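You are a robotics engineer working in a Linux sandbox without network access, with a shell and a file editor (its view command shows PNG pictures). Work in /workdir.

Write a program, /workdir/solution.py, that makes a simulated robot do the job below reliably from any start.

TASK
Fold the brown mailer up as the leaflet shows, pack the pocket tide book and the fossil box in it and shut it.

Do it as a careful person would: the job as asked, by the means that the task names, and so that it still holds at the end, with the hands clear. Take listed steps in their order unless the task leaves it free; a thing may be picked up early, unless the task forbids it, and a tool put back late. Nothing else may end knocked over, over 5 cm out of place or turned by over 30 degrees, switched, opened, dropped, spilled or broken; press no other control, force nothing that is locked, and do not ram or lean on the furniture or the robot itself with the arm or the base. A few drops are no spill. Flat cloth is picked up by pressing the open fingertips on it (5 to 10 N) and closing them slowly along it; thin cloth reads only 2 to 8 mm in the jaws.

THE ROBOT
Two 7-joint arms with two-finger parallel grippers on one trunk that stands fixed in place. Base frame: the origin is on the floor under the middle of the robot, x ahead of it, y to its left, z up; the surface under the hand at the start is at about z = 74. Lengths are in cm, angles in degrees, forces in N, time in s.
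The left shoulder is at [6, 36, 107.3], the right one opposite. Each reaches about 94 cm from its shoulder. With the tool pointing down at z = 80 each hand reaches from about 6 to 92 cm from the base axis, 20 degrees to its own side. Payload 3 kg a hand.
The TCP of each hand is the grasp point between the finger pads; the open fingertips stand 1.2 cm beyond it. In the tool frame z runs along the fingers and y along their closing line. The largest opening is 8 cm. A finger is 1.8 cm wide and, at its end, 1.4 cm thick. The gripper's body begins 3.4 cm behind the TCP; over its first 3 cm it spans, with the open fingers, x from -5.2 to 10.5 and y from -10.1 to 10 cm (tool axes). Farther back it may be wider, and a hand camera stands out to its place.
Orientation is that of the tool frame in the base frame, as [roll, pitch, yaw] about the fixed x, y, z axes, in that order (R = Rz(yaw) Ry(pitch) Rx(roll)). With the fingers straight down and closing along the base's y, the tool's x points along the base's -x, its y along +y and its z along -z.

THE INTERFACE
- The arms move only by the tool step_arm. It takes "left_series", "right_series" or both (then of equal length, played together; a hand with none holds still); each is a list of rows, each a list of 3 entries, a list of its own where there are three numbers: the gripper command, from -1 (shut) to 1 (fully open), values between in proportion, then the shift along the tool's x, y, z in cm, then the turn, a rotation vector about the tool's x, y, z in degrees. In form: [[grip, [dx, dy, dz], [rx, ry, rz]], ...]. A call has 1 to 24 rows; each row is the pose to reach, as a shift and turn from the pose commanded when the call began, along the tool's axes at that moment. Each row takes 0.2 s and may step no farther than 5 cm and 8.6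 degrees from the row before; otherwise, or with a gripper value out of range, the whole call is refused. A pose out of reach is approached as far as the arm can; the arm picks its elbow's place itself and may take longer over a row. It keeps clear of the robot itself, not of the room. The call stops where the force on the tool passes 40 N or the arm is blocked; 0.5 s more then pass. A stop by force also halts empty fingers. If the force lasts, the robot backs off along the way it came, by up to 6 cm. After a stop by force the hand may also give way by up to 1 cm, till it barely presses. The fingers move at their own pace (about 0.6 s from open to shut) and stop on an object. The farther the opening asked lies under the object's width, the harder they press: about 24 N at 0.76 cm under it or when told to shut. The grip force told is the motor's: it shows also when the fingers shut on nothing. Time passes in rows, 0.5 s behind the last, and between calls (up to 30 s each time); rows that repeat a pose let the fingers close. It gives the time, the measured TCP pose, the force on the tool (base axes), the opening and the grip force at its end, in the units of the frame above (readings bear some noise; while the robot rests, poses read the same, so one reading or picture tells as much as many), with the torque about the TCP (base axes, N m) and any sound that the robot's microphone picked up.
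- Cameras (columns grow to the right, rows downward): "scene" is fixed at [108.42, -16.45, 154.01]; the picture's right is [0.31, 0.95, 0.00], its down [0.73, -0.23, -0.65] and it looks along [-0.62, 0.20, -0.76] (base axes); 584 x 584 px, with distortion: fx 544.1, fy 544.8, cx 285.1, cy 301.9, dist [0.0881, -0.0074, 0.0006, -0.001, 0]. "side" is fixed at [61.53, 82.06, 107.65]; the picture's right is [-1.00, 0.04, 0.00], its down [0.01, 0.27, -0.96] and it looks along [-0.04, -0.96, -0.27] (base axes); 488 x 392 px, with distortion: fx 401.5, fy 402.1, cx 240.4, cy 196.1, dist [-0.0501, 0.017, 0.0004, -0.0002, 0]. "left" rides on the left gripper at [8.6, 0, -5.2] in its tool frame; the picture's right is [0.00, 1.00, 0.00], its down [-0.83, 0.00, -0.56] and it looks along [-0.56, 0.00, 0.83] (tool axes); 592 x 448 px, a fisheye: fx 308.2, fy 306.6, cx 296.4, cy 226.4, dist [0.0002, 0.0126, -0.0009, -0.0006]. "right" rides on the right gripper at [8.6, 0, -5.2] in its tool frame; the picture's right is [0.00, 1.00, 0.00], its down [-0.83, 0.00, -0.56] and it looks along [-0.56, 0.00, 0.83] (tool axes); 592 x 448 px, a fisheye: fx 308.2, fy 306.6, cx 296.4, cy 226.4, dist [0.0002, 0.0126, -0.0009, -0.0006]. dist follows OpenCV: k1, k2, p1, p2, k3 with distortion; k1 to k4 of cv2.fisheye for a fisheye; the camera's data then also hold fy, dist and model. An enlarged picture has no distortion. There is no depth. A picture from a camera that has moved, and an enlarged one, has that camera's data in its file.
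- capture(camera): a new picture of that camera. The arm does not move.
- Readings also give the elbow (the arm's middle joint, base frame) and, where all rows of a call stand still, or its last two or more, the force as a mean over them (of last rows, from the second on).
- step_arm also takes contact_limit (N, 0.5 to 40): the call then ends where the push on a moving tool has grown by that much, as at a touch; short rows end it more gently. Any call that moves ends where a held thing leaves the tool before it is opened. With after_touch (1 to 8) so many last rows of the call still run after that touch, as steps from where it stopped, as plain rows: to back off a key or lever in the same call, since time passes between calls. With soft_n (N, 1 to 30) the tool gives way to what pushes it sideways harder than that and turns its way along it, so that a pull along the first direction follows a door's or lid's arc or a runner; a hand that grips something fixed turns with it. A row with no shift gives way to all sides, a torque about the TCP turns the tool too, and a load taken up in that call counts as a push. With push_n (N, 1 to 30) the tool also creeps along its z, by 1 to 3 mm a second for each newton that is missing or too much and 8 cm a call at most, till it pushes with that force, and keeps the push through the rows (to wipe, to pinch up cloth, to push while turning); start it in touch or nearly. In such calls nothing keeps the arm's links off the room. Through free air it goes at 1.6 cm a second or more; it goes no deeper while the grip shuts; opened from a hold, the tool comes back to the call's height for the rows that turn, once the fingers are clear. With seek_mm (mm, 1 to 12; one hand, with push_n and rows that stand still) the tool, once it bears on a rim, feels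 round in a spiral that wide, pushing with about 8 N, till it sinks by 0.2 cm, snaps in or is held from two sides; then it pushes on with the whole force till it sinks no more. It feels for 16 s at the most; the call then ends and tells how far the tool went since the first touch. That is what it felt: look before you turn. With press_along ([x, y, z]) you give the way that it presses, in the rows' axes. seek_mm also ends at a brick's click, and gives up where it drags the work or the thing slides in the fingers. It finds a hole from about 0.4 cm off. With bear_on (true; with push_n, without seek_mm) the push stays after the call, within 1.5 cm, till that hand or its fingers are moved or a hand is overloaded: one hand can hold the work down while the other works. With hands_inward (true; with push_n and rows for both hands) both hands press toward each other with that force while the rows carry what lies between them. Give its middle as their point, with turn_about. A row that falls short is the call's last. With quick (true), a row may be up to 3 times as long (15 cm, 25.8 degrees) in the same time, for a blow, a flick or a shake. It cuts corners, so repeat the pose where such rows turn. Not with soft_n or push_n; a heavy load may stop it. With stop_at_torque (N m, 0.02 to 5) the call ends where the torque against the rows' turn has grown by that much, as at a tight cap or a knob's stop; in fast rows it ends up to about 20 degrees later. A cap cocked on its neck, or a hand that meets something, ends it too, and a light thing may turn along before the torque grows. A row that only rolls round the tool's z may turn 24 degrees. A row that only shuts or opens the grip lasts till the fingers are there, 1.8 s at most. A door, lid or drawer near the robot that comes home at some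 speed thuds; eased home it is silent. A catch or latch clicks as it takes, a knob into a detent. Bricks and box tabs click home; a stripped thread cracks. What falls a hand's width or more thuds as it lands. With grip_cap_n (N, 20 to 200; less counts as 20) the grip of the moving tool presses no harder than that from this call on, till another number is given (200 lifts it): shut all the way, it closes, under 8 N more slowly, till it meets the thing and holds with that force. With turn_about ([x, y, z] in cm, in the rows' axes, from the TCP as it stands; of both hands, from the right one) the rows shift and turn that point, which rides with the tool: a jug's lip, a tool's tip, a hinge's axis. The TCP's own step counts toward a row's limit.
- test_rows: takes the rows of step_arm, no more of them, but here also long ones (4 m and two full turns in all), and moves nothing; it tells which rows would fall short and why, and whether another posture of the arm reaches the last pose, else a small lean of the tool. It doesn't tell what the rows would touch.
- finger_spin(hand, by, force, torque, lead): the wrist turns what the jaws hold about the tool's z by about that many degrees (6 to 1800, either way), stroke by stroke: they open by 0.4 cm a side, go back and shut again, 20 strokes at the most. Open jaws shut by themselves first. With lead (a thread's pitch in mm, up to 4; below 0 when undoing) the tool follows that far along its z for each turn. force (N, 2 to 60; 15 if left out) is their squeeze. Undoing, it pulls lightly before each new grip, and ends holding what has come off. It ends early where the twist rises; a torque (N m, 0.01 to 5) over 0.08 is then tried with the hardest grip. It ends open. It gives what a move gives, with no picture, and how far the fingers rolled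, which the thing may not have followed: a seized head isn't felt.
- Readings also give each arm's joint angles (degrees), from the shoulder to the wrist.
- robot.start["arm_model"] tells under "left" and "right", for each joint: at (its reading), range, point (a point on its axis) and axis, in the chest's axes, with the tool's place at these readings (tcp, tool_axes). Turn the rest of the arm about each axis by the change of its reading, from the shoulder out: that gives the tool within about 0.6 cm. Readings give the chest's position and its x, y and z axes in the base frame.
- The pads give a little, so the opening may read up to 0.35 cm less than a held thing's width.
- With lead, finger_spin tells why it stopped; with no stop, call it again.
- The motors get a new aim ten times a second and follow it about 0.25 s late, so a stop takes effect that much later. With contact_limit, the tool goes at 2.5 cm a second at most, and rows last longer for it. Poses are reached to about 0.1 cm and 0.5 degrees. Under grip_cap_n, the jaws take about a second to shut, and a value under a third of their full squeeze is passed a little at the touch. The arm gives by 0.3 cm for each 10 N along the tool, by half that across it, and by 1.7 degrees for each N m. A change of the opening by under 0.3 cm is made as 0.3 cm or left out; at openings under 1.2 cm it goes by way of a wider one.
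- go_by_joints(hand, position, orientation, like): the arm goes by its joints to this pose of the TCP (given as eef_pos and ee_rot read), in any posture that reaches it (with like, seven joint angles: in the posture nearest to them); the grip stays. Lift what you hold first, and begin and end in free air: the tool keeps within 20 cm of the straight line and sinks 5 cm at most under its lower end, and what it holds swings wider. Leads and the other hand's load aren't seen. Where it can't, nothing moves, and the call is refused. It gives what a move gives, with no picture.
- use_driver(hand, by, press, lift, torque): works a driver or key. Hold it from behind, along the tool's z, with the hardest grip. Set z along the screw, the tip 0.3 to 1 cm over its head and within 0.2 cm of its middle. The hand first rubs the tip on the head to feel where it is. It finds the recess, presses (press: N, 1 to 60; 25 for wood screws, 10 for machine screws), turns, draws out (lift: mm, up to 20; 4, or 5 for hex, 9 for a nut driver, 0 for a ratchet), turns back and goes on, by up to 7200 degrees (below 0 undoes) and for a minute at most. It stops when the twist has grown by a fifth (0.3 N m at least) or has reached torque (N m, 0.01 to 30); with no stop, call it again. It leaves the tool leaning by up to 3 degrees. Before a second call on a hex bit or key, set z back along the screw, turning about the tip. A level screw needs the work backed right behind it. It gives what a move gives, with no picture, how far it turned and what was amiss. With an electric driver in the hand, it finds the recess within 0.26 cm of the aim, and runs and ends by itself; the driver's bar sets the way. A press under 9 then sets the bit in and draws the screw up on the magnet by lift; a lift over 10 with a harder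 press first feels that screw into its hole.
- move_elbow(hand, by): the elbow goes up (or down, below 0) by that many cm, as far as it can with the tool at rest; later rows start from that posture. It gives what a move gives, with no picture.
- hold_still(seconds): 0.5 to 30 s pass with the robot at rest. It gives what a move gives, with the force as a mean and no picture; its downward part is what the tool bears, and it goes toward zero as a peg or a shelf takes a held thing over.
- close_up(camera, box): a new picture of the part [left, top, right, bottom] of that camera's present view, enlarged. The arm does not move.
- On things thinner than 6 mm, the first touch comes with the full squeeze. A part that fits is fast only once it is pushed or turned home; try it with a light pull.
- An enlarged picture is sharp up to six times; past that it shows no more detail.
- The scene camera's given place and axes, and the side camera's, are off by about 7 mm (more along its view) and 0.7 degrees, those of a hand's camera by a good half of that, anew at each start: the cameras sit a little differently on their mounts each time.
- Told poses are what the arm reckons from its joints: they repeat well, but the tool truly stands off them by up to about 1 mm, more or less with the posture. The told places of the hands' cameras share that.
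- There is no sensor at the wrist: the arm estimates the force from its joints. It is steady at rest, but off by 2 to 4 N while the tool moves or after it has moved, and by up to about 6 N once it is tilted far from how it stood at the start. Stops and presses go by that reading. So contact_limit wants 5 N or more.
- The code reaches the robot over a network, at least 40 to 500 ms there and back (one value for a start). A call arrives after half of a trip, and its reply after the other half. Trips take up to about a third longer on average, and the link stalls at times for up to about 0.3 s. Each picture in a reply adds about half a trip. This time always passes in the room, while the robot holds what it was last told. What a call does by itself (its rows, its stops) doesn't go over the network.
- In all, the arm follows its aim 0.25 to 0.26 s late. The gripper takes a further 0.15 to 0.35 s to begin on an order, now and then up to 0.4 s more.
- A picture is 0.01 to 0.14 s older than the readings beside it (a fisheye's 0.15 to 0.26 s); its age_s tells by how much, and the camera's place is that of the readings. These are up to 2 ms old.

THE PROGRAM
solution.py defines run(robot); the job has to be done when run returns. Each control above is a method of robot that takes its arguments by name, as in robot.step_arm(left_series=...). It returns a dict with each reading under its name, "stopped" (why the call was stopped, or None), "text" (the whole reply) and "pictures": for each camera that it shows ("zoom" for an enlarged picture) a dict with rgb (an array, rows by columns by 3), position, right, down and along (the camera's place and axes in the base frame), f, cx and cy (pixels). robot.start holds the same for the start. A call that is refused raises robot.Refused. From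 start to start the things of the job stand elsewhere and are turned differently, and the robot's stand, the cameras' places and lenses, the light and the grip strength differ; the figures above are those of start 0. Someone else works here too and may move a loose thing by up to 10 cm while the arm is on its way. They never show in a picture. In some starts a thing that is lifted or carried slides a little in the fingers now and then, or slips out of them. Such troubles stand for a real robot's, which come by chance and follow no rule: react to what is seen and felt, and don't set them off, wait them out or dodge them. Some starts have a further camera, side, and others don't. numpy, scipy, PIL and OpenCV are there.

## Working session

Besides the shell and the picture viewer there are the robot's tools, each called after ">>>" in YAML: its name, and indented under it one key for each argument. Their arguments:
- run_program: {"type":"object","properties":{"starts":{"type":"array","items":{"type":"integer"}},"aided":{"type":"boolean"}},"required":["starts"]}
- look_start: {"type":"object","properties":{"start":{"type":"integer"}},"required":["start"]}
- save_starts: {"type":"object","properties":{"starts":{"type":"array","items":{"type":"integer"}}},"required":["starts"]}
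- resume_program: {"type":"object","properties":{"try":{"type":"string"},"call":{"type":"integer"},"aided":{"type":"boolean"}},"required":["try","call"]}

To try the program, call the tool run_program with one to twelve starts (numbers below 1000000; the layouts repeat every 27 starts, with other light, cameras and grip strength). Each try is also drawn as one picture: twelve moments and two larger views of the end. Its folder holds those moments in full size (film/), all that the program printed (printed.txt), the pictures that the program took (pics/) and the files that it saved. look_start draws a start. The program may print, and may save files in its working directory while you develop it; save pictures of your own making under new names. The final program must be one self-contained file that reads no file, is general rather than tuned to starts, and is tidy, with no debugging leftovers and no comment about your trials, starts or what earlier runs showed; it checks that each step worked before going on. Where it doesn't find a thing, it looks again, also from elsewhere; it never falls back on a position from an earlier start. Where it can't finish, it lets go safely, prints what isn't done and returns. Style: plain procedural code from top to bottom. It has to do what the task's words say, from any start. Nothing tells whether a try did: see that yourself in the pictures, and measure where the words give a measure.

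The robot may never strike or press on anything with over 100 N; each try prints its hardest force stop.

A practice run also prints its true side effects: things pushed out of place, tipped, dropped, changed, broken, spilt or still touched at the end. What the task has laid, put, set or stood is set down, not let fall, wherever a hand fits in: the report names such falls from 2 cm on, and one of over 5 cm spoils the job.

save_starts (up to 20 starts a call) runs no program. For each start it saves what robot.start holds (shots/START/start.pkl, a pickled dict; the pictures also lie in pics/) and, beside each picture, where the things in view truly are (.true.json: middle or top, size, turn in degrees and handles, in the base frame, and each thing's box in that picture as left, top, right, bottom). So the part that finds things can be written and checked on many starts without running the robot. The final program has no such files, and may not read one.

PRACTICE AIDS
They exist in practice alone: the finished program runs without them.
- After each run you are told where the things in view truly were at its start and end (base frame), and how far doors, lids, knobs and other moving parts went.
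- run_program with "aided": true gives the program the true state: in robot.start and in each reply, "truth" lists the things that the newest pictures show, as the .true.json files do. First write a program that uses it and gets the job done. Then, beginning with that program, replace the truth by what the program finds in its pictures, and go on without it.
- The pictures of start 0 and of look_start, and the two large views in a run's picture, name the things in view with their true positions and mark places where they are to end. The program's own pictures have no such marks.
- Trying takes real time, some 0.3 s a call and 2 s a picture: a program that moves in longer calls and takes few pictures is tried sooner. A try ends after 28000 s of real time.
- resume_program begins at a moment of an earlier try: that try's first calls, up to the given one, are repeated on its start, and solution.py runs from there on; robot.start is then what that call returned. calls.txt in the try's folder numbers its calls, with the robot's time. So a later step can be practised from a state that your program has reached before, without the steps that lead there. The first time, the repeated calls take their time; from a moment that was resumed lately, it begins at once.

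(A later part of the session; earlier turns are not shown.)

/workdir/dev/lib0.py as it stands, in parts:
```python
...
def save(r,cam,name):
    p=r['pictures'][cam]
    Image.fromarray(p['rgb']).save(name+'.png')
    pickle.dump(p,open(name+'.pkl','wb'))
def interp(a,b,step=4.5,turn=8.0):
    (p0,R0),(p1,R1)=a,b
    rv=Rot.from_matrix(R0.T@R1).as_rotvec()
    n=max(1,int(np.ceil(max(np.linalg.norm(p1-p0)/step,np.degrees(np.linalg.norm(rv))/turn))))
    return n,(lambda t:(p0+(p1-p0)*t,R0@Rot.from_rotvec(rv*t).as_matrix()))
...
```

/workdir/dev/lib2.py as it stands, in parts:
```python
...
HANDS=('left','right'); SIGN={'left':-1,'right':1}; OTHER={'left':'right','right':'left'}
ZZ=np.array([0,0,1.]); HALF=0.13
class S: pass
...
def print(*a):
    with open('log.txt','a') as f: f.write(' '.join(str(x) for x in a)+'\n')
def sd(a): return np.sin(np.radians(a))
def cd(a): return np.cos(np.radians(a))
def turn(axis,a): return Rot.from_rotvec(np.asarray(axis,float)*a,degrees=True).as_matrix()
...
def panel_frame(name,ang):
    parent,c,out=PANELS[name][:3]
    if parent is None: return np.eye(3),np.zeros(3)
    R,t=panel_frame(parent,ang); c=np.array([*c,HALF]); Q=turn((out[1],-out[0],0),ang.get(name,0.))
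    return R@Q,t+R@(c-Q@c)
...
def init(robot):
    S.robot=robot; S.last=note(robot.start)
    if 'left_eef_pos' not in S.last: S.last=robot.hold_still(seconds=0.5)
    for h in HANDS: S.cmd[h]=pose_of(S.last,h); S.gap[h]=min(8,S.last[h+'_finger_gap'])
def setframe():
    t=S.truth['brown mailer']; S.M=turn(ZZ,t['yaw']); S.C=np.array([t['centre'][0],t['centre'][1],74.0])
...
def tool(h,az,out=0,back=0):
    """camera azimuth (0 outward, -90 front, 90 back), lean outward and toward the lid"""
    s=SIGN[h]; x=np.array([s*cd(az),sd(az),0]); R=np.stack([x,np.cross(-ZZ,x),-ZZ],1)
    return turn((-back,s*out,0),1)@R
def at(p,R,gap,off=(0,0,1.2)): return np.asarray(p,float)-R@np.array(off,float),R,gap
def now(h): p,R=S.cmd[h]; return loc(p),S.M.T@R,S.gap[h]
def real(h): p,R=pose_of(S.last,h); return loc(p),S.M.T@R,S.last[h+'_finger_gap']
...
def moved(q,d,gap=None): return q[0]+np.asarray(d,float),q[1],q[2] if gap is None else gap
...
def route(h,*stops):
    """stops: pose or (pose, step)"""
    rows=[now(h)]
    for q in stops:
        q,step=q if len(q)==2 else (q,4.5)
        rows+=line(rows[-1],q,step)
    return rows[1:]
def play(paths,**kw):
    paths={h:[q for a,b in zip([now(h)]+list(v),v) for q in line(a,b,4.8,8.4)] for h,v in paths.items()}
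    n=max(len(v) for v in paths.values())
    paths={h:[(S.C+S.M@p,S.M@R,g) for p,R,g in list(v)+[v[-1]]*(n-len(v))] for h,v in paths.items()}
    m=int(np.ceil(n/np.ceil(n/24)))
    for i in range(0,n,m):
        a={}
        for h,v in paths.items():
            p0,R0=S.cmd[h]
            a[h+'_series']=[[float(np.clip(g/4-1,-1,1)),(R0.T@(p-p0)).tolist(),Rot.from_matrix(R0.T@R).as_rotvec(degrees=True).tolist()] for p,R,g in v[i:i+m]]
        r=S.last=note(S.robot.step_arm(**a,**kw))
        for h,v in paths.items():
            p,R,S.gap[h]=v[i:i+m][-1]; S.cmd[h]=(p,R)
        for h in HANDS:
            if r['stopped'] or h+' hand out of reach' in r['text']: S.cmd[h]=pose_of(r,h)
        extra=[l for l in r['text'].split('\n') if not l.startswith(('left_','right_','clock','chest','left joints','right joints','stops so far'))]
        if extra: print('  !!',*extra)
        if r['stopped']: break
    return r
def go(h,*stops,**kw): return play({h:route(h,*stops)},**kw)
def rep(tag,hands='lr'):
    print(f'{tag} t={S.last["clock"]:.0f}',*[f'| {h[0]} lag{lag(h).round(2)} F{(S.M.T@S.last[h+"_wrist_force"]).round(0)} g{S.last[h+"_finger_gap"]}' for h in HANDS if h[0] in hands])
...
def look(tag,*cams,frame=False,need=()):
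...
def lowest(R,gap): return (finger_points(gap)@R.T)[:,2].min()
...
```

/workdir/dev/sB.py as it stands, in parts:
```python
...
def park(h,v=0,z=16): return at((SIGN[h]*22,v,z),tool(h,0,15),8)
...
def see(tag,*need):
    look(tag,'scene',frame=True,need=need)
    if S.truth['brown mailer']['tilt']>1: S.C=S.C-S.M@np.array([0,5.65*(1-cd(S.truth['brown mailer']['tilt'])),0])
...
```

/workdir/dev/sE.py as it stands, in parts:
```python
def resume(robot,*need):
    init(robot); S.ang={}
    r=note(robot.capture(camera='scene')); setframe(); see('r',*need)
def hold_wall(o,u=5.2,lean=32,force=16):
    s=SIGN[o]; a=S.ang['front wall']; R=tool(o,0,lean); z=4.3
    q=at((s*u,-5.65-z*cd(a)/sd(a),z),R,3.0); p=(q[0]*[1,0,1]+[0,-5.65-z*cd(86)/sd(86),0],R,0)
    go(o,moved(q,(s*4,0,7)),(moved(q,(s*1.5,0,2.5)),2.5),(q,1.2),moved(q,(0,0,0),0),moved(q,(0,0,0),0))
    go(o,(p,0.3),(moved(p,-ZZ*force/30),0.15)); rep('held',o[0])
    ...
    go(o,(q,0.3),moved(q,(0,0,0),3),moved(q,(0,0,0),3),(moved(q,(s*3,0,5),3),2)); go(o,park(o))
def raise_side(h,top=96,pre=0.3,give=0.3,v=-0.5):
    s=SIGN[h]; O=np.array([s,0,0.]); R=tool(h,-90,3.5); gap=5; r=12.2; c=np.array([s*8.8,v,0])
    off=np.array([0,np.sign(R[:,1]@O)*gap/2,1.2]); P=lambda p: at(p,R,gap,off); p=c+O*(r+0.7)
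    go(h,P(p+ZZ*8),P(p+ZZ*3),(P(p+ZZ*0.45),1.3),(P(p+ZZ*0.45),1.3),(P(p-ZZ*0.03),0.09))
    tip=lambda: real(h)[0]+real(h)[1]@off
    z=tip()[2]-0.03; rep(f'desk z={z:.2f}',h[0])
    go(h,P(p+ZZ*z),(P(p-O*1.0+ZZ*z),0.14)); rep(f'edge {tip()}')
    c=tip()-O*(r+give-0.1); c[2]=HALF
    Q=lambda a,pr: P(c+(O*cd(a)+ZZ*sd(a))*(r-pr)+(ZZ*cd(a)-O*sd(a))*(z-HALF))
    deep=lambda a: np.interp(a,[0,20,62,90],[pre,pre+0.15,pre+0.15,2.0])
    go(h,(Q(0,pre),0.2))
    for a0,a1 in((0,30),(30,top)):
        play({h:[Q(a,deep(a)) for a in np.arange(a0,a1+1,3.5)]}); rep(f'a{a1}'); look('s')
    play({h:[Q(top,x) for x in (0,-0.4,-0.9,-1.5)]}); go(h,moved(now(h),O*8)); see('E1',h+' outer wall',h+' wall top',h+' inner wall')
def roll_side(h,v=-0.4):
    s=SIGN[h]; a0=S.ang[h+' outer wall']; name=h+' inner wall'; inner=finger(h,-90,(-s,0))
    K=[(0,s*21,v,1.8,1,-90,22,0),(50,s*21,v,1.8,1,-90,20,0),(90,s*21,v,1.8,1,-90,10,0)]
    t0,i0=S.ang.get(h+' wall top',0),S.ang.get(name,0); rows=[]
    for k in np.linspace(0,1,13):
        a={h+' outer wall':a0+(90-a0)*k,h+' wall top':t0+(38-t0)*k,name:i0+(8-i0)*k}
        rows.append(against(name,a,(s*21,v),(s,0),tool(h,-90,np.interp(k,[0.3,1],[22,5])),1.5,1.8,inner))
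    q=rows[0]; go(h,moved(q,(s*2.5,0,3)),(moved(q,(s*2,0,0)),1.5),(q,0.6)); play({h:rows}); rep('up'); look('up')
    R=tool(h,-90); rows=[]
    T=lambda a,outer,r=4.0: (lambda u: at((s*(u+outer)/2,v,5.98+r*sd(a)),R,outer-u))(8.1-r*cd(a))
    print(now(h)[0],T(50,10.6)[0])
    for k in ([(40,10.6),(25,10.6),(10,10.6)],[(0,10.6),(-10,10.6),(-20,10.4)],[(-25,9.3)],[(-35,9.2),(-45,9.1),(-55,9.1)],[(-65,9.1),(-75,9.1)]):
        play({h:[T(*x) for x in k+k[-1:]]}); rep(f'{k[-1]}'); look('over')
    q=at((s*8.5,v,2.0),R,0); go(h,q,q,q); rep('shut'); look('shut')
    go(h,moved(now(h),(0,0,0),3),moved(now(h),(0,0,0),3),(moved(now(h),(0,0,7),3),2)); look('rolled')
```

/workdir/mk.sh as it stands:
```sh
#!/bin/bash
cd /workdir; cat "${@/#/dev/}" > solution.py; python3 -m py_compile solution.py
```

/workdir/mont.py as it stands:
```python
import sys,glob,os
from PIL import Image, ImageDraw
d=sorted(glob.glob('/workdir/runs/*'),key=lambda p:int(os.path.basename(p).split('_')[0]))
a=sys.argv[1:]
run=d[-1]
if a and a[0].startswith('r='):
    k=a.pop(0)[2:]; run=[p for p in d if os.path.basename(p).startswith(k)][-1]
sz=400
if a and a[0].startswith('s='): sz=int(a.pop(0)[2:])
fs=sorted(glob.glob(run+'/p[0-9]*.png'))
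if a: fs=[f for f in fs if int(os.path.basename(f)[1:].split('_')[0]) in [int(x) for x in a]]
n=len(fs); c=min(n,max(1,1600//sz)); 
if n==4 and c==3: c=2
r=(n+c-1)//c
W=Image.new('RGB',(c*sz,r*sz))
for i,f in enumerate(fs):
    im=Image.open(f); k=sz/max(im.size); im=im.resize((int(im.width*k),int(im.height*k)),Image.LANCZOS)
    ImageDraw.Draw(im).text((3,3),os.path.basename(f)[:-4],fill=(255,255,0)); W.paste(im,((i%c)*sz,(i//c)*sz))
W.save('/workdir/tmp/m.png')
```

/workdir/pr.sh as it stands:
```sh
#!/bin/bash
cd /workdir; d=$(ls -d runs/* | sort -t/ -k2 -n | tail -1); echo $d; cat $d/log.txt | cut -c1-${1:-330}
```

View /workdir/tmp/m.png

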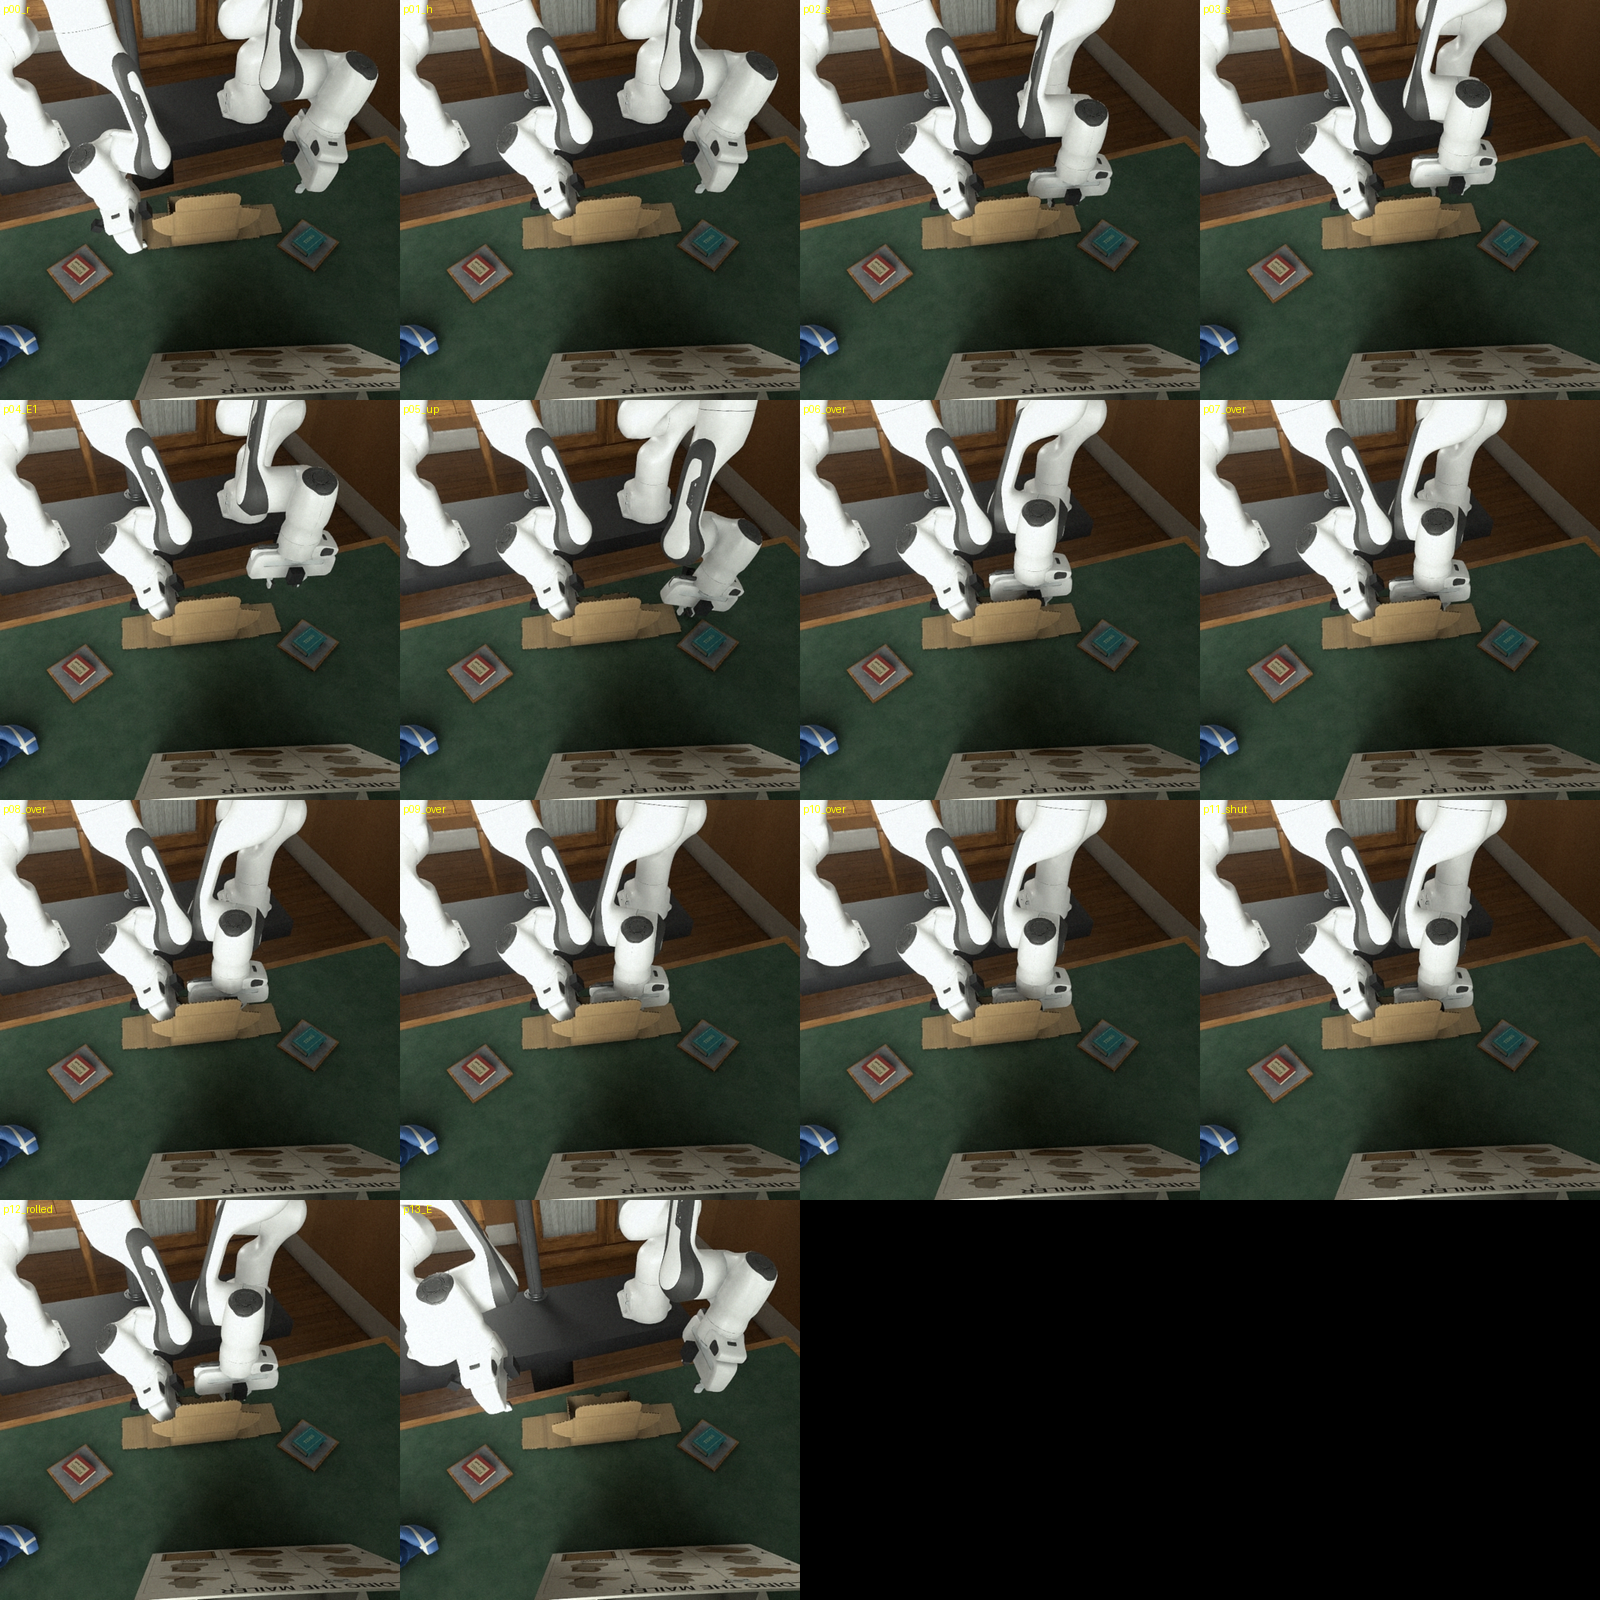

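```bash
cd /workdir && sed -n 160,176p runs/034_start0/calls.txt | tr '\n' ';'; python3 - <<'E'
s=open('dev/lib2.py').read()
s=s.replace("""    n=max(len(v) for v in paths.values())
""","""    n=max(len(v) for v in paths.values())
    for h,v in paths.items():
        z=[q[0][2]+lowest(*q[1:]) for q in [now(h)]+v]
        for a,b in zip(z,z[1:]): assert b>-1.3 and (b>0.15 or a-b<0.3), f'{h} into desk {a} {b}'
""")
open('dev/lib2.py','w').write(s)
E
cat > dev/t.py <<'E'
def run(robot):
    resume(robot); h='left'; o='right'
    go(o,(moved(now(o),-ZZ*0.55),0.15))
    for lean,gap,v in((3.5,5,-0.5),(2.0,8,-0.5),(3.5,5,-2.9)):
        s=SIGN[h]; O=np.array([s,0,0.]); R=tool(h,-90,lean); r=12.2+0.25*(v<-2); c=np.array([s*8.8,v,0])
        if gap==8: R=tool(h,-90+25,0); R=turn(np.cross(ZZ,O),lean)@R
        off=np.array([0,np.sign(R[:,1]@O)*gap/2,1.2]); P=lambda p: at(p,R,gap,off); p=c+O*(r+0.9)
        go(h,P(p+ZZ*8),P(p+ZZ*3),(P(p+ZZ*0.45),1.3),(P(p+ZZ*0.45),1.3),(P(p-ZZ*0.08),0.09))
        tip=lambda: real(h)[0]+real(h)[1]@off
        rep(f'desk {tip()}',h[0]); z=tip()[2]-0.03
        go(h,P(p+ZZ*z),(P(p-O*1.2+ZZ*z),0.14)); rep(f'edge {tip()}'); 
        im=robot.close_up(camera=h,box=[246,230,446,380])['pictures']['zoom']['rgb']; Image.fromarray(im).save(f'p{S.npic:02d}_z.png'); S.npic+=1
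        for d,dz in((1.3,0),(1.42,0),(1.42,0.1),(1.42,0.2),(1.45,0.4),(1.5,0.8),(1.6,1.5)):
            go(h,(P(p-O*d+ZZ*(z+dz)),0.1)); rep(f'{d},{dz} {tip()}')
        look('s',h)
        go(h,P(p+ZZ*1.5+O*0.5)); see('x')
E
./mk.sh lib2.py sB.py sE.py t.py
```

```text
160 332.9 s close_up;161 333.3 s capture;162 333.7 s capture;163 336.1 s step_arm;164 340.1 s step_arm;165 342.1 s step_arm;166 342.3 s capture;167 348.1 s step_arm;168 350.7 s step_arm;169 351.8 s step_arm;170 354.4 s step_arm;171 354.7 s capture;172 357.8 s step_arm;173 358.1 s capture;174 360.0 s step_arm;175 361.2 s step_arm;176 361.5 s capture;
```

```bash
cd /workdir && sed -i '/moved(now(o),-ZZ\*0.55)/d' dev/t.py && ./mk.sh lib2.py sB.py sE.py t.py
```

```text
(no output)
```

>>> resume_program:
  try: "034_start0"
  call: 166
  aided: true

```text
start 0: the program ran to its end; ended at 404 s after 41 calls; force stops 0; side effects: mailer front is still touched; picture: runs/035_start0/film.png
truly, at the start (base frame, cm): brown mailer middle [49.6, 3.9, 74.1], turned -98.0 degrees; pocket tide book middle [64.6, 28.4, 75.6], turned 113.0 degrees; brown mailer inside top [50.0, 3.8, 74.3], turned -98.0 degrees; fossil box middle [55.1, -28.9, 75.6], turned -147.0 degrees; brown mailer left inner wall middle [52.2, 22.0, 74.1], turned to 0.0 degrees (shut 90.0, open 0.0); brown mailer left wall top middle [51.7, 18.8, 74.1], turned to 0.0 degrees (shut 90.0, open 0.0); brown mailer left outer wall middle [51.3, 15.5, 74.1], turned to -0.0 degrees (shut 90.0, open 0.0); brown mailer left back ear middle [59.5, 13.5, 74.1], turned to 0.0 degrees (shut 90.0, open 0.0); loan board middle [64.6, 28.4, 74.4], turned 29.0 degrees; brown mailer left front ear middle [42.8, 15.9, 74.1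], turned to -0.0 degrees (shut 90.0, open 0.0); brown mailer left lid wing middle [67.9, 11.1, 74.1], turned to 0.0 degrees (shut 90.0, open 0.0); brown mailer right back ear middle [56.4, -8.2, 74.1], turned to 0.0 degrees (shut 90.0, open 0.0); brown mailer back wall middle [58.1, 2.6, 74.1], turned to -0.0 degrees (shut 90.0, open 0.0); brown mailer right lid wing middle [65.1, -8.4, 74.1], turned to 0.0 degrees (shut 90.0, open 0.0); brown mailer right inner wall middle [46.9, -14.3, 74.1], turned to 0.0 degrees (shut 90.0, open 0.0); brown mailer right wall top middle [47.4, -11.1, 74.1], turned to 0.0 degrees (shut 90.0, open 0.0)
truly, at the end (base frame, cm): brown mailer middle [50.2, 3.8, 74.1], turned -100.0 degrees; pocket tide book middle [64.6, 28.4, 75.6], turned 113.0 degrees; brown mailer inside top [50.6, 3.7, 74.3], turned -100.0 degrees; fossil box middle [55.1, -28.9, 75.6], turned -147.0 degrees; brown mailer right front ear middle [45.6, -4.0, 77.0], turned to 91.7 degrees (shut 90.0, open 0.0); brown mailer left inner wall middle [53.3, 21.8, 74.3], turned to 0.8 degrees (shut 90.0, open 0.0); brown mailer front wall middle [44.6, 4.7, 77.1], turned to 89.9 degrees (shut 90.0, open 0.0); brown mailer left wall top middle [52.8, 18.6, 74.2], turned to 0.7 degrees (shut 90.0, open 0.0); brown mailer right outer wall middle [48.1, -7.9, 74.2], turned to 0.1 degrees (shut 90.0, open 0.0); brown mailer left outer wall middle [52.2, 15.4, 74.2], turned to 0.2 degrees (shut 90.0, open 0.0); brown mailer right back ear middle [52.5, -5.2, 77.4], turned to 92.2 degrees (shut 90.0, open 0.0); brown mailer right wall top middle [47.6, -11.1, 74.2], turned to -0.4 degrees (shut 90.0, open 0.0); brown mailer left front ear middle [48.5, 12.6, 77.0], turned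 to 92.5 degrees (shut 90.0, open 0.0); brown mailer back wall middle [56.3, 2.7, 77.1], turned to 77.9 degrees (shut 90.0, open 0.0); brown mailer left back ear middle [55.4, 11.5, 77.4], turned to 89.8 degrees (shut 90.0, open 0.0); brown mailer right inner wall middle [47.0, -14.3, 74.2], turned to 0.4 degrees (shut 90.0, open 0.0)
truly, parts that move: brown mailer left inner wall turns from 90 (shut) to 0 (open) degrees: 0 at the start, 0 to 9.1 on the way, 0.8 at the end; brown mailer left wall top turns from 90 (shut) to 0 (open) degrees: 0 at the start, -0.3 to 8.4 on the way, 0.7 at the end; brown mailer left outer wall turns from 90 (shut) to 0 (open) degrees: -0 at the start, -0 to 2.4 on the way, 0.2 at the end; brown mailer left back ear turns from 90 (shut) to 0 (open) degrees: 0 at the start, 0 to 89.9 on the way, 89.8 at the end; brown mailer left front ear turns from 90 (shut) to 0 (open) degrees: -0 at the start, -0 to 98.7 on the way, 92.5 at the end; brown mailer left lid wing turns from 90 (shut) to 0 (open) degrees: 0 at the start, 0 to 0 on the way, 0 at the end; brown mailer right back ear turns from 90 (shut) to 0 (open) degrees: 0 at the start, 0 to 92.3 on the way, 92.2 at the end; brown mailer back wall turns from 90 (shut) to 0 (open) degrees: -0 at the start, -0 to 80.5 on the way, 77.9 at the end
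```

```bash
cd /workdir && ./pr.sh 170; python3 mont.py s=500 1 2 4
```

```text
runs/035_start0
  [0 r] M[0.  0.  0.1] y-100.0 t0 b=78 f=90 LbE=90 LfE=92 RbE=92 RfE=92 ?
desk [-21.8   -0.49   0.08] t=349 | l lag[0.11 0.01 0.15] F[ 0. -1.  4.] g5.0
edge [-20.93  -0.43   0.11] t=352 | l lag[-0.23  0.07  0.05] F[-8. -0. -1.] g5.14 | r lag[ 0.03  0.02 -0.01] F[ 5. -3. 14.] g0.28
1.3,0 [-20.9   -0.45   0.11] t=354 | l lag[-0.3   0.06  0.05] F[-9.  1. -1.] g5.18 | r lag[ 0.05  0.03 -0.01] F[ 5. -3. 14.] g0.28
1.42,0 [-20.84  -0.44   0.09] t=355 | l lag[-0.36  0.07  0.03] F[-11.   1.   0.] g5.21 | r lag[ 0.09  0.05 -0.03] F[ 5. -2. 15.] g0.28
1.42,0.1 [-20.85  -0.42   0.18] t=356 | l lag[-0.37  0.08  0.02] F[-9.  1. -1.] g5.18 | r lag[ 0.1   0.05 -0.03] F[ 5. -2. 14.] g0.28
1.42,0.2 [-20.85  -0.42   0.19] t=357 | l lag[-0.37  0.08 -0.07] F[-9.  0. -1.] g5.18 | r lag[ 0.1   0.05 -0.04] F[ 5. -2. 14.] g0.28
1.45,0.4 [-20.79  -0.43   0.46] t=358 | l lag[-0.34  0.07  0.  ] F[-9.  1. -1.] g5.18 | r lag[ 0.13  0.04 -0.03] F[ 7. -3. 15.] g0.28
1.5,0.8 [-20.79  -0.46   0.84] t=360 | l lag[-0.38  0.04 -0.02] F[-9.  1. -1.] g5.18 | r lag[ 0.14  0.05 -0.03] F[ 7. -2. 15.] g0.28
1.6,1.5 [-20.62  -0.44   1.6 ] t=363 | l lag[-0.31  0.06  0.04] F[-9.  0.  0.] g5.18 | r lag[ 0.17  0.04 -0.04] F[ 7. -2. 14.] g0.28
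  [2 s] M[0.2  0.03 0.1 ] y-100.0 t0 b=78 f=90 LbE=90 LfE=92 Li=8 Ltop=8 RbE=92 RfE=92
  [3 x] M[0.2  0.03 0.2 ] y-100.0 t0 b=78 f=90 LbE=90 LfE=92 RbE=92 RfE=92 ?
desk [-21.83  -0.54   0.04] t=369 | l lag[ 0.08 -0.03  0.11] F[ 0. -2.  2.] g8.01
edge [-21.24  -0.38   0.06] t=372 | l lag[-0.53  0.16  0.07] F[-13.   1.   1.] g8.01 | r lag[ 0.31  0.04 -0.08] F[10. -1. 15.] g0.28
1.3,0 [-21.16  -0.37   0.08] t=373 | l lag[-0.55  0.17  0.09] F[-14.   1.   1.] g8.01 | r lag[ 0.35  0.06 -0.07] F[11. -2. 15.] g0.28
1.42,0 [-21.13  -0.39   0.09] t=375 | l lag[-0.63  0.15  0.1 ] F[-14.   2.   1.] g8.01 | r lag[ 0.4   0.06 -0.07] F[12. -3. 16.] g0.28
1.42,0.1 [-21.13  -0.4    0.19] t=376 | l lag[-0.62  0.15  0.08] F[-14.   3.   0.] g8.01 | r lag[ 0.41  0.06 -0.08] F[12. -3. 16.] g0.28
1.42,0.2 [-21.12  -0.39   0.21] t=377 | l lag[-0.61  0.16 -0.  ] F[-14.   1.  -0.] g8.01 | r lag[ 0.42  0.06 -0.08] F[12. -3. 16.] g0.28
1.45,0.4 [-21.08  -0.39   0.51] t=378 | l lag[-0.6   0.16  0.08] F[-14.   3.  -1.] g8.01 | r lag[ 0.43  0.06 -0.08] F[13. -3. 16.] g0.28
1.5,0.8 [-21.01  -0.41   0.92] t=380 | l lag[-0.58  0.14  0.09] F[-15.   3.   1.] g8.01 | r lag[ 0.43  0.06 -0.08] F[13. -3. 16.] g0.28
1.6,1.5 [-20.84  -0.4    1.71] t=382 | l lag[-0.52  0.14  0.18] F[-12.   1.   1.] g8.01 | r lag[ 0.44  0.07 -0.08] F[13. -3. 16.] g0.28
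  [5 s] M[0.3  0.05 0.2 ] y-100.0 t0 b=78 f=90 LbE=90 LfE=92 Li=9 Ltop=8 RbE=92 RfE=92
  [6 x] M[-0.02  0.1   0.1 ] y-100.0 t0 b=78 f=90 LbE=90 LfE=92 RbE=92 RfE=92 ?
desk [-22.07  -2.89   0.09] t=388 | l lag[0.08 0.   0.16] F[ 1. -1.  2.] g5.0
edge [-21.27  -2.86   0.08] t=391 | l lag[-0.31  0.05  0.01] F[-7.  0.  0.] g5.18 | r lag[ 0.13  0.1  -0.1 ] F[ 7. -1. 13.] g0.28
1.3,0 [-21.18  -2.9    0.11] t=393 | l lag[-0.32 -0.    0.03] F[-8. -0.  0.] g5.21 | r lag[ 0.21  0.1  -0.1 ] F[ 8. -2. 14.] g0.28
1.42,0 [-21.1   -2.83   0.12] t=394 | l lag[-0.37  0.07  0.04] F[-9. -1.  0.] g5.21 | r lag[ 0.26  0.11 -0.11] F[ 9. -2. 14.] g0.28
1.42,0.1 [-21.1   -2.83   0.12] t=395 | l lag[-0.37  0.07 -0.06] F[-9. -0.  0.] g5.21 | r lag[ 0.26  0.11 -0.11] F[ 9. -2. 14.] g0.28
1.42,0.2 [-21.13  -2.86   0.25] t=396 | l lag[-0.39  0.04 -0.03] F[-8. -0.  0.] g5.21 | r lag[ 0.27  0.11 -0.09] F[ 9. -1. 13.] g0.28
1.45,0.4 [-21.09  -2.82   0.45] t=398 | l lag[-0.39  0.09 -0.02] F[-10.   0.   0.] g5.25 | r lag[ 0.27  0.11 -0.09] F[10. -2. 13.] g0.28
1.5,0.8 [-21.06  -2.89   0.85] t=400 | l lag[-0.41  0.02 -0.02] F[-10.   1.   1.] g5.25 | r lag[ 0.29  0.1  -0.09] F[10. -2. 13.] g0.28
1.6,1.5 [-20.9   -2.89   1.64] t=402 | l lag[-0.34  0.02  0.07] F[-8.  0.  0.] g5.18 | r lag[ 0.3  0.1 -0.1] F[11. -2. 14.] g0.28
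  [8 s] M[ 0.21 -0.06  0.2 ] y-100.0 t0 b=78 f=90 LbE=90 LfE=92 Li=8 Ltop=8 RbE=92 RfE=92
  [9 x] M[0.  0.  0.2] y-100.0 t0 b=78 f=90 LbE=90 LfE=92 RbE=92 RfE=92 ?
```

View /workdir/tmp/m.png

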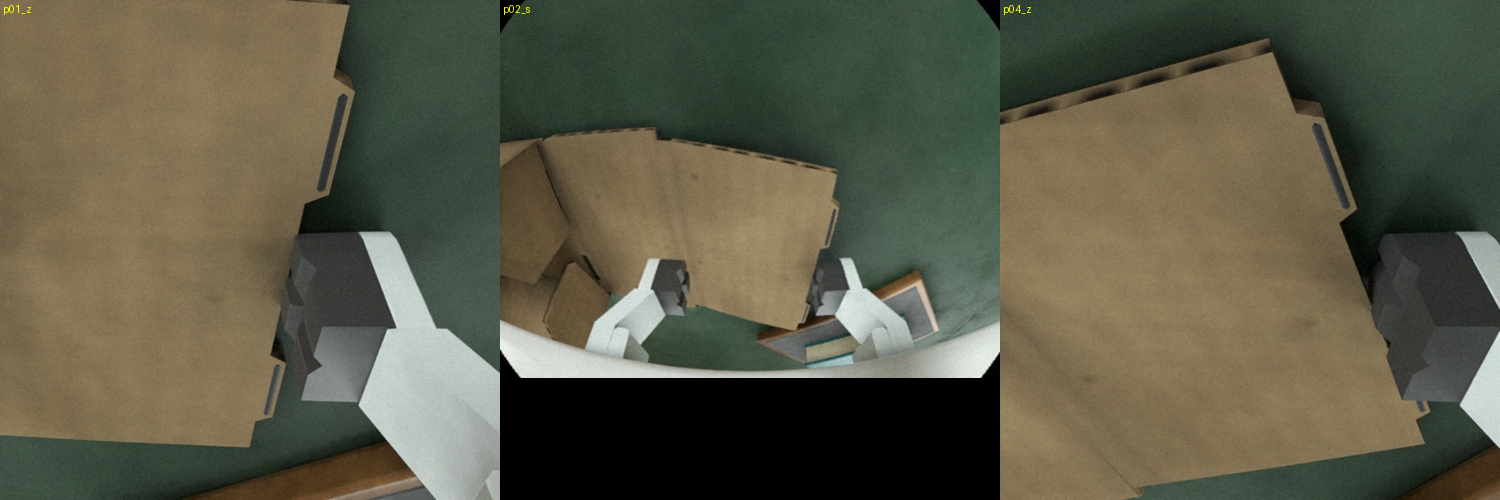

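```bash
cd /workdir && python3 - <<'E'
s=open('dev/sE.py').read()
i=s.index('def raise_side'); j=s.index('def roll_side')
s=s[:i]+'''def raise_side(h,top=58,v=-0.5):
    s=SIGN[h]; O=np.array([s,0,0.]); R=tool(h,-90,3.0); gap=5; r=12.2; c=np.array([s*8.8,v,0])
    off=np.array([0,np.sign(R[:,1]@O)*gap/2,1.2]); P=lambda p: at(p,R,gap,off); p=c+O*(r+0.8)
    go(h,P(p+ZZ*8),P(p+ZZ*3),(P(p+ZZ*0.45),1.3),(P(p+ZZ*0.45),1.3),(P(p-ZZ*0.08),0.09))
    tip=lambda: real(h)[0]+real(h)[1]@off
    z=tip()[2]-0.04; rep(f'desk z={z:.2f}',h[0])
    go(h,P(p+ZZ*z),(P(p-O*1.15+ZZ*z),0.14)); rep(f'edge {tip()}')
    c=tip()-O*(r+0.1); c[2]=z
    Q=lambda a,pr: P(c+(O*cd(a)+ZZ*sd(a))*(r-pr))
    deep=lambda a: np.interp(a,[0,4,10,30,60],[0.35,0.42,0.65,1.2,1.7])
    for A in([0,0,0.4,0.8,1.2,1.7,2.3,3,4,5.3,7,9,11.5,14,17,20],np.linspace(23,top,11)):
        play({h:[Q(a,deep(a)) for a in A]}); rep(f'a{A[-1]}'); look('s')
    play({h:[Q(a,deep(a)-k*0.25) for k,a in enumerate(np.linspace(top,22,9))]}); go(h,moved(now(h),O*8+ZZ*3)); see('E1',h+' outer wall',h+' wall top',h+' inner wall')
'''+s[j:]
open('dev/sE.py','w').write(s)
E
cat > dev/t.py <<'E'
def run(robot):
    resume(robot); raise_side('left'); roll_side('left'); go('left',park('left')); see('E')
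E
./mk.sh lib2.py sB.py sE.py t.py
```

```text
(no output)
```

>>> resume_program:
  try: "034_start0"
  call: 166
  aided: true

```text
start 0: the program crashed; ended at 365 s after 12 calls; force stops 0; side effects: mailer front is still touched; picture: runs/036_start0/film.png
truly, at the start (base frame, cm): brown mailer middle [49.6, 3.9, 74.1], turned -98.0 degrees; pocket tide book middle [64.6, 28.4, 75.6], turned 113.0 degrees; brown mailer inside top [50.0, 3.8, 74.3], turned -98.0 degrees; fossil box middle [55.1, -28.9, 75.6], turned -147.0 degrees; brown mailer left inner wall middle [52.2, 22.0, 74.1], turned to 0.0 degrees (shut 90.0, open 0.0); brown mailer left wall top middle [51.7, 18.8, 74.1], turned to 0.0 degrees (shut 90.0, open 0.0); brown mailer left outer wall middle [51.3, 15.5, 74.1], turned to -0.0 degrees (shut 90.0, open 0.0); brown mailer left back ear middle [59.5, 13.5, 74.1], turned to 0.0 degrees (shut 90.0, open 0.0); loan board middle [64.6, 28.4, 74.4], turned 29.0 degrees; brown mailer left front ear middle [42.8, 15.9, 74.1], turned to -0.0 degrees (shut 90.0, open 0.0); brown mailer left lid wing middle [67.9, 11.1, 74.1], turned to 0.0 degrees (shut 90.0, open 0.0); brown mailer right back ear middle [56.4, -8.2, 74.1], turned to 0.0 degrees (shut 90.0, open 0.0); brown mailer back wall middle [58.1, 2.6, 74.1], turned to -0.0 degrees (shut 90.0, open 0.0); brown mailer right lid wing middle [65.1, -8.4, 74.1], turned to 0.0 degrees (shut 90.0, open 0.0); brown mailer right inner wall middle [46.9, -14.3, 74.1], turned to 0.0 degrees (shut 90.0, open 0.0); brown mailer right wall top middle [47.4, -11.1, 74.1], turned to 0.0 degrees (shut 90.0, open 0.0)
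truly, at the end (base frame, cm): brown mailer middle [50.1, 3.8, 74.2], turned -100.0 degrees; pocket tide book middle [64.6, 28.4, 75.6], turned 113.0 degrees; brown mailer inside top [50.5, 3.7, 74.3], turned -100.0 degrees; fossil box middle [55.1, -28.9, 75.6], turned -147.0 degrees; brown mailer right front ear middle [45.6, -3.9, 77.0], turned to 91.7 degrees (shut 90.0, open 0.0); brown mailer front wall middle [44.6, 4.8, 77.1], turned to 90.0 degrees (shut 90.0, open 0.0); brown mailer right outer wall middle [48.1, -7.8, 74.2], turned to 0.1 degrees (shut 90.0, open 0.0); brown mailer right back ear middle [52.4, -5.1, 77.4], turned to 92.2 degrees (shut 90.0, open 0.0); brown mailer right wall top middle [47.5, -11.0, 74.2], turned to -0.4 degrees (shut 90.0, open 0.0); brown mailer left inner wall middle [53.3, 21.8, 74.6], turned to 10.6 degrees (shut 90.0, open 0.0); brown mailer back wall middle [56.3, 2.7, 77.1], turned to 78.1 degrees (shut 90.0, open 0.0); loan board middle [64.6, 28.4, 74.4], turned 29.0 degrees; brown mailer left front ear middle [48.5, 12.6, 77.0], turned to 91.8 degrees (shut 90.0, open 0.0); brown mailer right inner wall middle [47.0, -14.2, 74.2], turned to 0.4 degrees (shut 90.0, open 0.0); brown mailer left wall top middle [52.8, 18.7, 74.2], turned to -1.6 degrees (shut 90.0, open 0.0); brown mailer right lid wing middle [56.2, -7.3, 85.4], turned to 0.0 degrees (shut 90.0, open 0.0)
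truly, parts that move: brown mailer left inner wall turns from 90 (shut) to 0 (open) degrees: 0 at the start, 0 to 27.6 on the way, 10.6 at the end; brown mailer left wall top turns from 90 (shut) to 0 (open) degrees: 0 at the start, -1.6 to 14.9 on the way, -1.6 at the end; brown mailer left outer wall turns from 90 (shut) to 0 (open) degrees: -0 at the start, -0 to 0.2 on the way, 0.2 at the end; brown mailer left back ear turns from 90 (shut) to 0 (open) degrees: 0 at the start, 0 to 89.8 on the way, 89.8 at the end; brown mailer left front ear turns from 90 (shut) to 0 (open) degrees: -0 at the start, -0 to 91.8 on the way, 91.8 at the end; brown mailer left lid wing turns from 90 (shut) to 0 (open) degrees: 0 at the start, 0 to 0 on the way, 0 at the end; brown mailer right back ear turns from 90 (shut) to 0 (open) degrees: 0 at the start, 0 to 92.2 on the way, 92.2 at the end; brown mailer back wall turns from 90 (shut) to 0 (open) degrees: -0 at the start, -0 to 78.1 on the way, 78.1 at the end
Traceback (most recent call last):
  File "solution.py", line 269, in run
    resume(robot); raise_side('left'); roll_side('left'); go('left',park('left')); see('E')
                                       ~~~~~~~~~^^^^^^^^
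  File "solution.py", line 260, in roll_side
    q=rows[0]; go(h,moved(q,(s*2.5,0,3)),(moved(q,(s*2,0,0)),1.5),(q,0.6)); play({h:rows}); rep('up'); look('up')
               ~~^^^^^^^^^^^^^^^^^^^^^^^^^^^^^^^^^^^^^^^^^^^^^^^^^^^^^^^^^
  File "solution.py", line 87, in go
    def go(h,*stops,**kw): return play({h:route(h,*stops)},**kw)
                                  ~~~~^^^^^^^^^^^^^^^^^^^^^^^^^^
  File "solution.py", line 70, in play
    for a,b in zip(z,z[1:]): assert b>-1.3 and (b>0.15 or a-b<0.3), f'{h} into desk {a} {b}'
                                    ^^^^^^^^^^^^^^^^^^^^^^^^^^^^^^
AssertionError: left into desk 0.9881290158836145 -2.4879725769876746
```

```bash
cd /workdir && ./pr.sh 200; tail -5 runs/$(ls runs | tail -1)/printed.txt
```

```text
runs/036_start0
  [0 r] M[0.  0.  0.1] y-100.0 t0 b=78 f=90 LbE=90 LfE=92 RbE=92 RfE=92 ?
desk z=0.03 t=349 | l lag[ 0.05 -0.    0.15] F[-0. -2.  4.] g5.0
edge [-20.91  -0.48   0.08] t=352 | l lag[-0.26  0.01  0.04] F[-10.   1.   0.] g5.18 | r lag[ 0.04  0.03 -0.01] F[ 5. -3. 13.] g0.28
a20 t=356 | l lag[-0.11  0.07  0.17] F[-7.  0.  2.] g5.14 | r lag[ 0.18  0.06 -0.03] F[ 7. -3. 12.] g0.28
  [1 s] M[0.2  0.03 0.2 ] y-100.0 t0 b=78 f=90 LbE=90 LfE=92 Li=28 Ltop=15 RbE=92 RfE=92
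a58.0 t=360 | l lag[ 0.04 -0.02  0.06] F[-1. -0. -1.] g5.0 | r lag[ 0.14  0.08 -0.04] F[ 5. -3. 12.] g0.28
  [2 s] M[0.2  0.03 0.1 ] y-100.0 t0 b=78 f=90 LbE=90 LfE=92 Li=11 Ltop=-2 RbE=92 RfE=92
  [3 E1] M[0.2  0.03 0.2 ] y-100.0 t0 b=78 f=90 LfE=92 Li=11 Ltop=-2 RbE=92 RfE=92 ?Lo
                                  ~~~~^^^^^^^^^^^^^^^^^^^^^^^^^^
  File "solution.py", line 70, in play
    for a,b in zip(z,z[1:]): assert b>-1.3 and (b>0.15 or a-b<0.3), f'{h} into desk {a} {b}'
                                    ^^^^^^^^^^^^^^^^^^^^^^^^^^^^^^
AssertionError: left into desk 0.9881290158836145 -2.4879725769876746
```

```bash
cd /workdir && python3 - <<'E'
s=open('dev/sE.py').read()
i=s.index("    c=tip()-O*(r+0.1); c[2]=z"); j=s.index('def roll_side')
s=s[:i]+'''    r=5.9; c=tip()-O*(r+0.1); c[2]=z
    Q=lambda a,pr: P(c+(O*cd(a)+ZZ*sd(a))*(r-pr))
    deep=lambda a: np.interp(a,[0,8,20,62,105],[0.35,0.42,0.5,0.55,1.7])
    for A in([0,0,0.8,1.6,2.4,3.4,4.6,6,8,10.5,14,18,22,26,30,34,38,42,46],np.linspace(50,top,14)):
        play({h:[Q(a,deep(a)) for a in A]}); rep(f'a{A[-1]}'); look('s')
    q=now(h); go(h,(moved(q,O*4.5-ZZ*1.2),0.9),(moved(q,O*7.5-ZZ*1.2),1.5),moved(q,O*10+ZZ*6)); see('E1',h+' outer wall',h+' wall top',h+' inner wall')
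'''+s[j:]
s=s.replace("def raise_side(h,top=58","def raise_side(h,top=105")
i=s.index("    K=[(0,s*21"); j=s.index("    R=tool(h,-90); rows=[]")
s=s[:i]+'''    Q,t=panel_frame(name,S.ang); e=t+Q@[s*21,v,0]; print('edge',e); assert e[2]>2
    def B(p,lean,g=1.5): R=tool(h,-90,lean); return at(p,R,g,(0,inner[0]*(g/2+1.4),1.2))
    p=e*[1,1,0]+ZZ*max(0.9,e[2]-2.2); a0=np.degrees(np.arctan2(p[2],s*p[0]-8.8)); r0=np.hypot(p[2],s*p[0]-8.8)
    rows=[B((s*(8.8+r*cd(a)),v,r*sd(a)),np.interp(a,[50,110],[20,0])) for a in np.linspace(a0,116,22) for r in [np.interp(a,[a0,a0+25],[r0,9.6])]]
    q=rows[0]; go(h,moved(q,(s*2.5,0,5)),(moved(q,(s*2,0,0)),1.5),(q,0.6))
    for k in(rows[:8],rows[8:15],rows[15:]): play({h:k}); rep('up'); look('up')
'''+s[j:]
open('dev/sE.py','w').write(s)
E
cat > dev/t.py <<'E'
def run(robot):
    resume(robot); raise_side('left'); roll_side('left'); go('left',park('left')); see('E')
def local(robot):
    init(robot); setframe(); play({h:route(h,park(h)) for h in HANDS}); hold_wall('right'); run(robot)
E
./mk.sh lib2.py sB.py sE.py t.py;  python3 rep/go.py "fn='local'" draw=0 "pre=dict(front_wall=82,back_wall=80,left_front_ear=91,left_back_ear=91,right_front_ear=91,right_back_ear=91)" | cut -c1-120
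```

```text
held t=8 | r lag[ 0.   -0.02  0.55] F[-0. -1. 15.] g0.26
  [0 r] M[0.   0.   0.13] y-97.9 t0 b=74 f=90 LbE=91 LfE=91 RbE=91 RfE=91 ?
  !! force
desk z=0.18 t=9 | l lag[0. 0. 0.] F[-11.  -2.  63.] g4.94
  !! force
edge [-22.5    5.16   0.22] t=10 | l lag[0. 0. 0.] F[-11.  -2.  63.] g4.94 | r lag[0. 0. 0.] F[-0. -1. 14.] g0.26
  !! force
a46 t=10 | l lag[0. 0. 0.] F[-11.  -2.  63.] g4.94 | r lag[0. 0. 0.] F[-0. -1. 14.] g0.26
  [1 s] M[0.   0.   0.13] y-97.9 t0 b=74 f=90 LbE=91 LfE=91 RbE=91 RfE=91
  !! force
a105.0 t=11 | l lag[0. 0. 0.] F[-11.  -2.  63.] g4.94 | r lag[0. 0. 0.] F[-0. -1. 14.] g0.26
  [2 s] M[0.   0.   0.13] y-97.9 t0 b=74 f=90 LbE=91 LfE=91 RbE=91 RfE=91
  !! force
  [3 E1] M[0.   0.   0.13] y-97.9 t0 b=74 f=90 LbE=91 LfE=91 RbE=91 RfE=91 ?
edge [-21.   -0.4   0. ]

sim 11s real 2s peak 64NTraceback (most recent call last):
  File "/workdir/rep/go.py", line 12, in <module>
    try: getattr(m,fn)(r)
         ~~~~~~~~~~~~~^^^
  File "/workdir/solution.py", line 271, in local
    init(robot); setframe(); play({h:route(h,park(h)) for h in HANDS}); hold_wall('right'); run(robot)
                                                                                            ~~~^^^^^^^
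  File "/workdir/solution.py", line 269, in run
    resume(robot); raise_side('left'); roll_side('left'); go('left',park('left')); see('E')
                                       ~~~~~~~~~^^^^^^^^
  File "/workdir/solution.py", line 255, in roll_side
    Q,t=panel_frame(name,S.ang); e=t+Q@[s*21,v,0]; print('edge',e); assert e[2]>2
                                                                           ^^^^^^
AssertionError
```

```bash
cd /workdir && cat > dev/t.py <<'E'
def steps(): raise_side('left'); roll_side('left'); go('left',park('left')); see('E')
def run(robot): resume(robot); steps()
def local(robot):
    init(robot); setframe(); play({h:route(h,park(h)) for h in HANDS}); hold_wall('right'); steps()
E
./mk.sh lib2.py sB.py sE.py t.py;  python3 rep/go.py "fn='local'" draw=0 "pre=dict(front_wall=82,back_wall=80,left_front_ear=91,left_back_ear=91,right_front_ear=91,right_back_ear=91)" | cut -c1-120
```

```text
held t=8 | r lag[ 0.   -0.02  0.55] F[-0. -1. 15.] g0.26
desk z=0.03 t=13 | l lag[0.01 0.   0.14] F[0. 0. 4.] g5.0
  !! HIT near left_body~left back ear 0.4, near left_body~left front ear 0.5
edge [-20.89  -0.47   0.08] t=15 | l lag[-0.24  0.03  0.04] F[-7.  1.  1.] g5.11 | r lag[ 0.05 -0.02  0.42] F[ 1. -1. 12
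  !! HIT near left_body~left front ear 0.5, near left_body~left back ear 0.4
a46 t=20 | l lag[-0.39  0.03  0.2 ] F[-11.   1.   6.] g5.17 | r lag[ 0.35 -0.05  0.35] F[10. -1. 10.] g0.26
  [0 s] M[ 0.41 -0.32  0.13] y-98.3 t0 b=73 f=90 LbE=91 LfE=91 Li=23 Ltop=18 RbE=91 RfE=91
a105.0 t=23 | l lag[0.19 0.   1.49] F[ 5.  0. 42.] g4.9 | r lag[ 0.29 -0.04  0.31] F[ 8. -1.  8.] g0.25
  [1 s] M[ 0.4  -0.31  0.13] y-98.3 t0 b=73 f=90 LbE=91 LfE=91 Li=103 RbE=91 RfE=91
  [2 E1] M[ 0.18 -0.33  0.13] y-98.0 t0 b=73 f=90 LbE=91 LfE=91 Li=37 RbE=91 RfE=91 ?
edge [-19.93  -0.4    3.44]

sim 25s real 9s peak 55NTraceback (most recent call last):
  File "/workdir/rep/go.py", line 12, in <module>
    try: getattr(m,fn)(r)
         ~~~~~~~~~~~~~^^^
  File "/workdir/solution.py", line 271, in local
    init(robot); setframe(); play({h:route(h,park(h)) for h in HANDS}); hold_wall('right'); steps()
                                                                                            ~~~~~^^
  File "/workdir/solution.py", line 268, in steps
    def steps(): raise_side('left'); roll_side('left'); go('left',park('left')); see('E')
                                     ~~~~~~~~~^^^^^^^^
  File "/workdir/solution.py", line 259, in roll_side
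    q=rows[0]; go(h,moved(q,(s*2.5,0,5)),(moved(q,(s*2,0,0)),1.5),(q,0.6))
               ~~^^^^^^^^^^^^^^^^^^^^^^^^^^^^^^^^^^^^^^^^^^^^^^^^^^^^^^^^^
  File "/workdir/solution.py", line 87, in go
    def go(h,*stops,**kw): return play({h:route(h,*stops)},**kw)
                                  ~~~~^^^^^^^^^^^^^^^^^^^^^^^^^^
  File "/workdir/solution.py", line 70, in play
    for a,b in zip(z,z[1:]): assert b>-1.3 and (b>0.15 or a-b<0.3), f'{h} into desk {a} {b}'
                                    ^^^^^^^^^^^^^^^^^^^^^^^^^^^^^^
AssertionError: left into desk 1.0227410447975667 -0.22725895520243333
```

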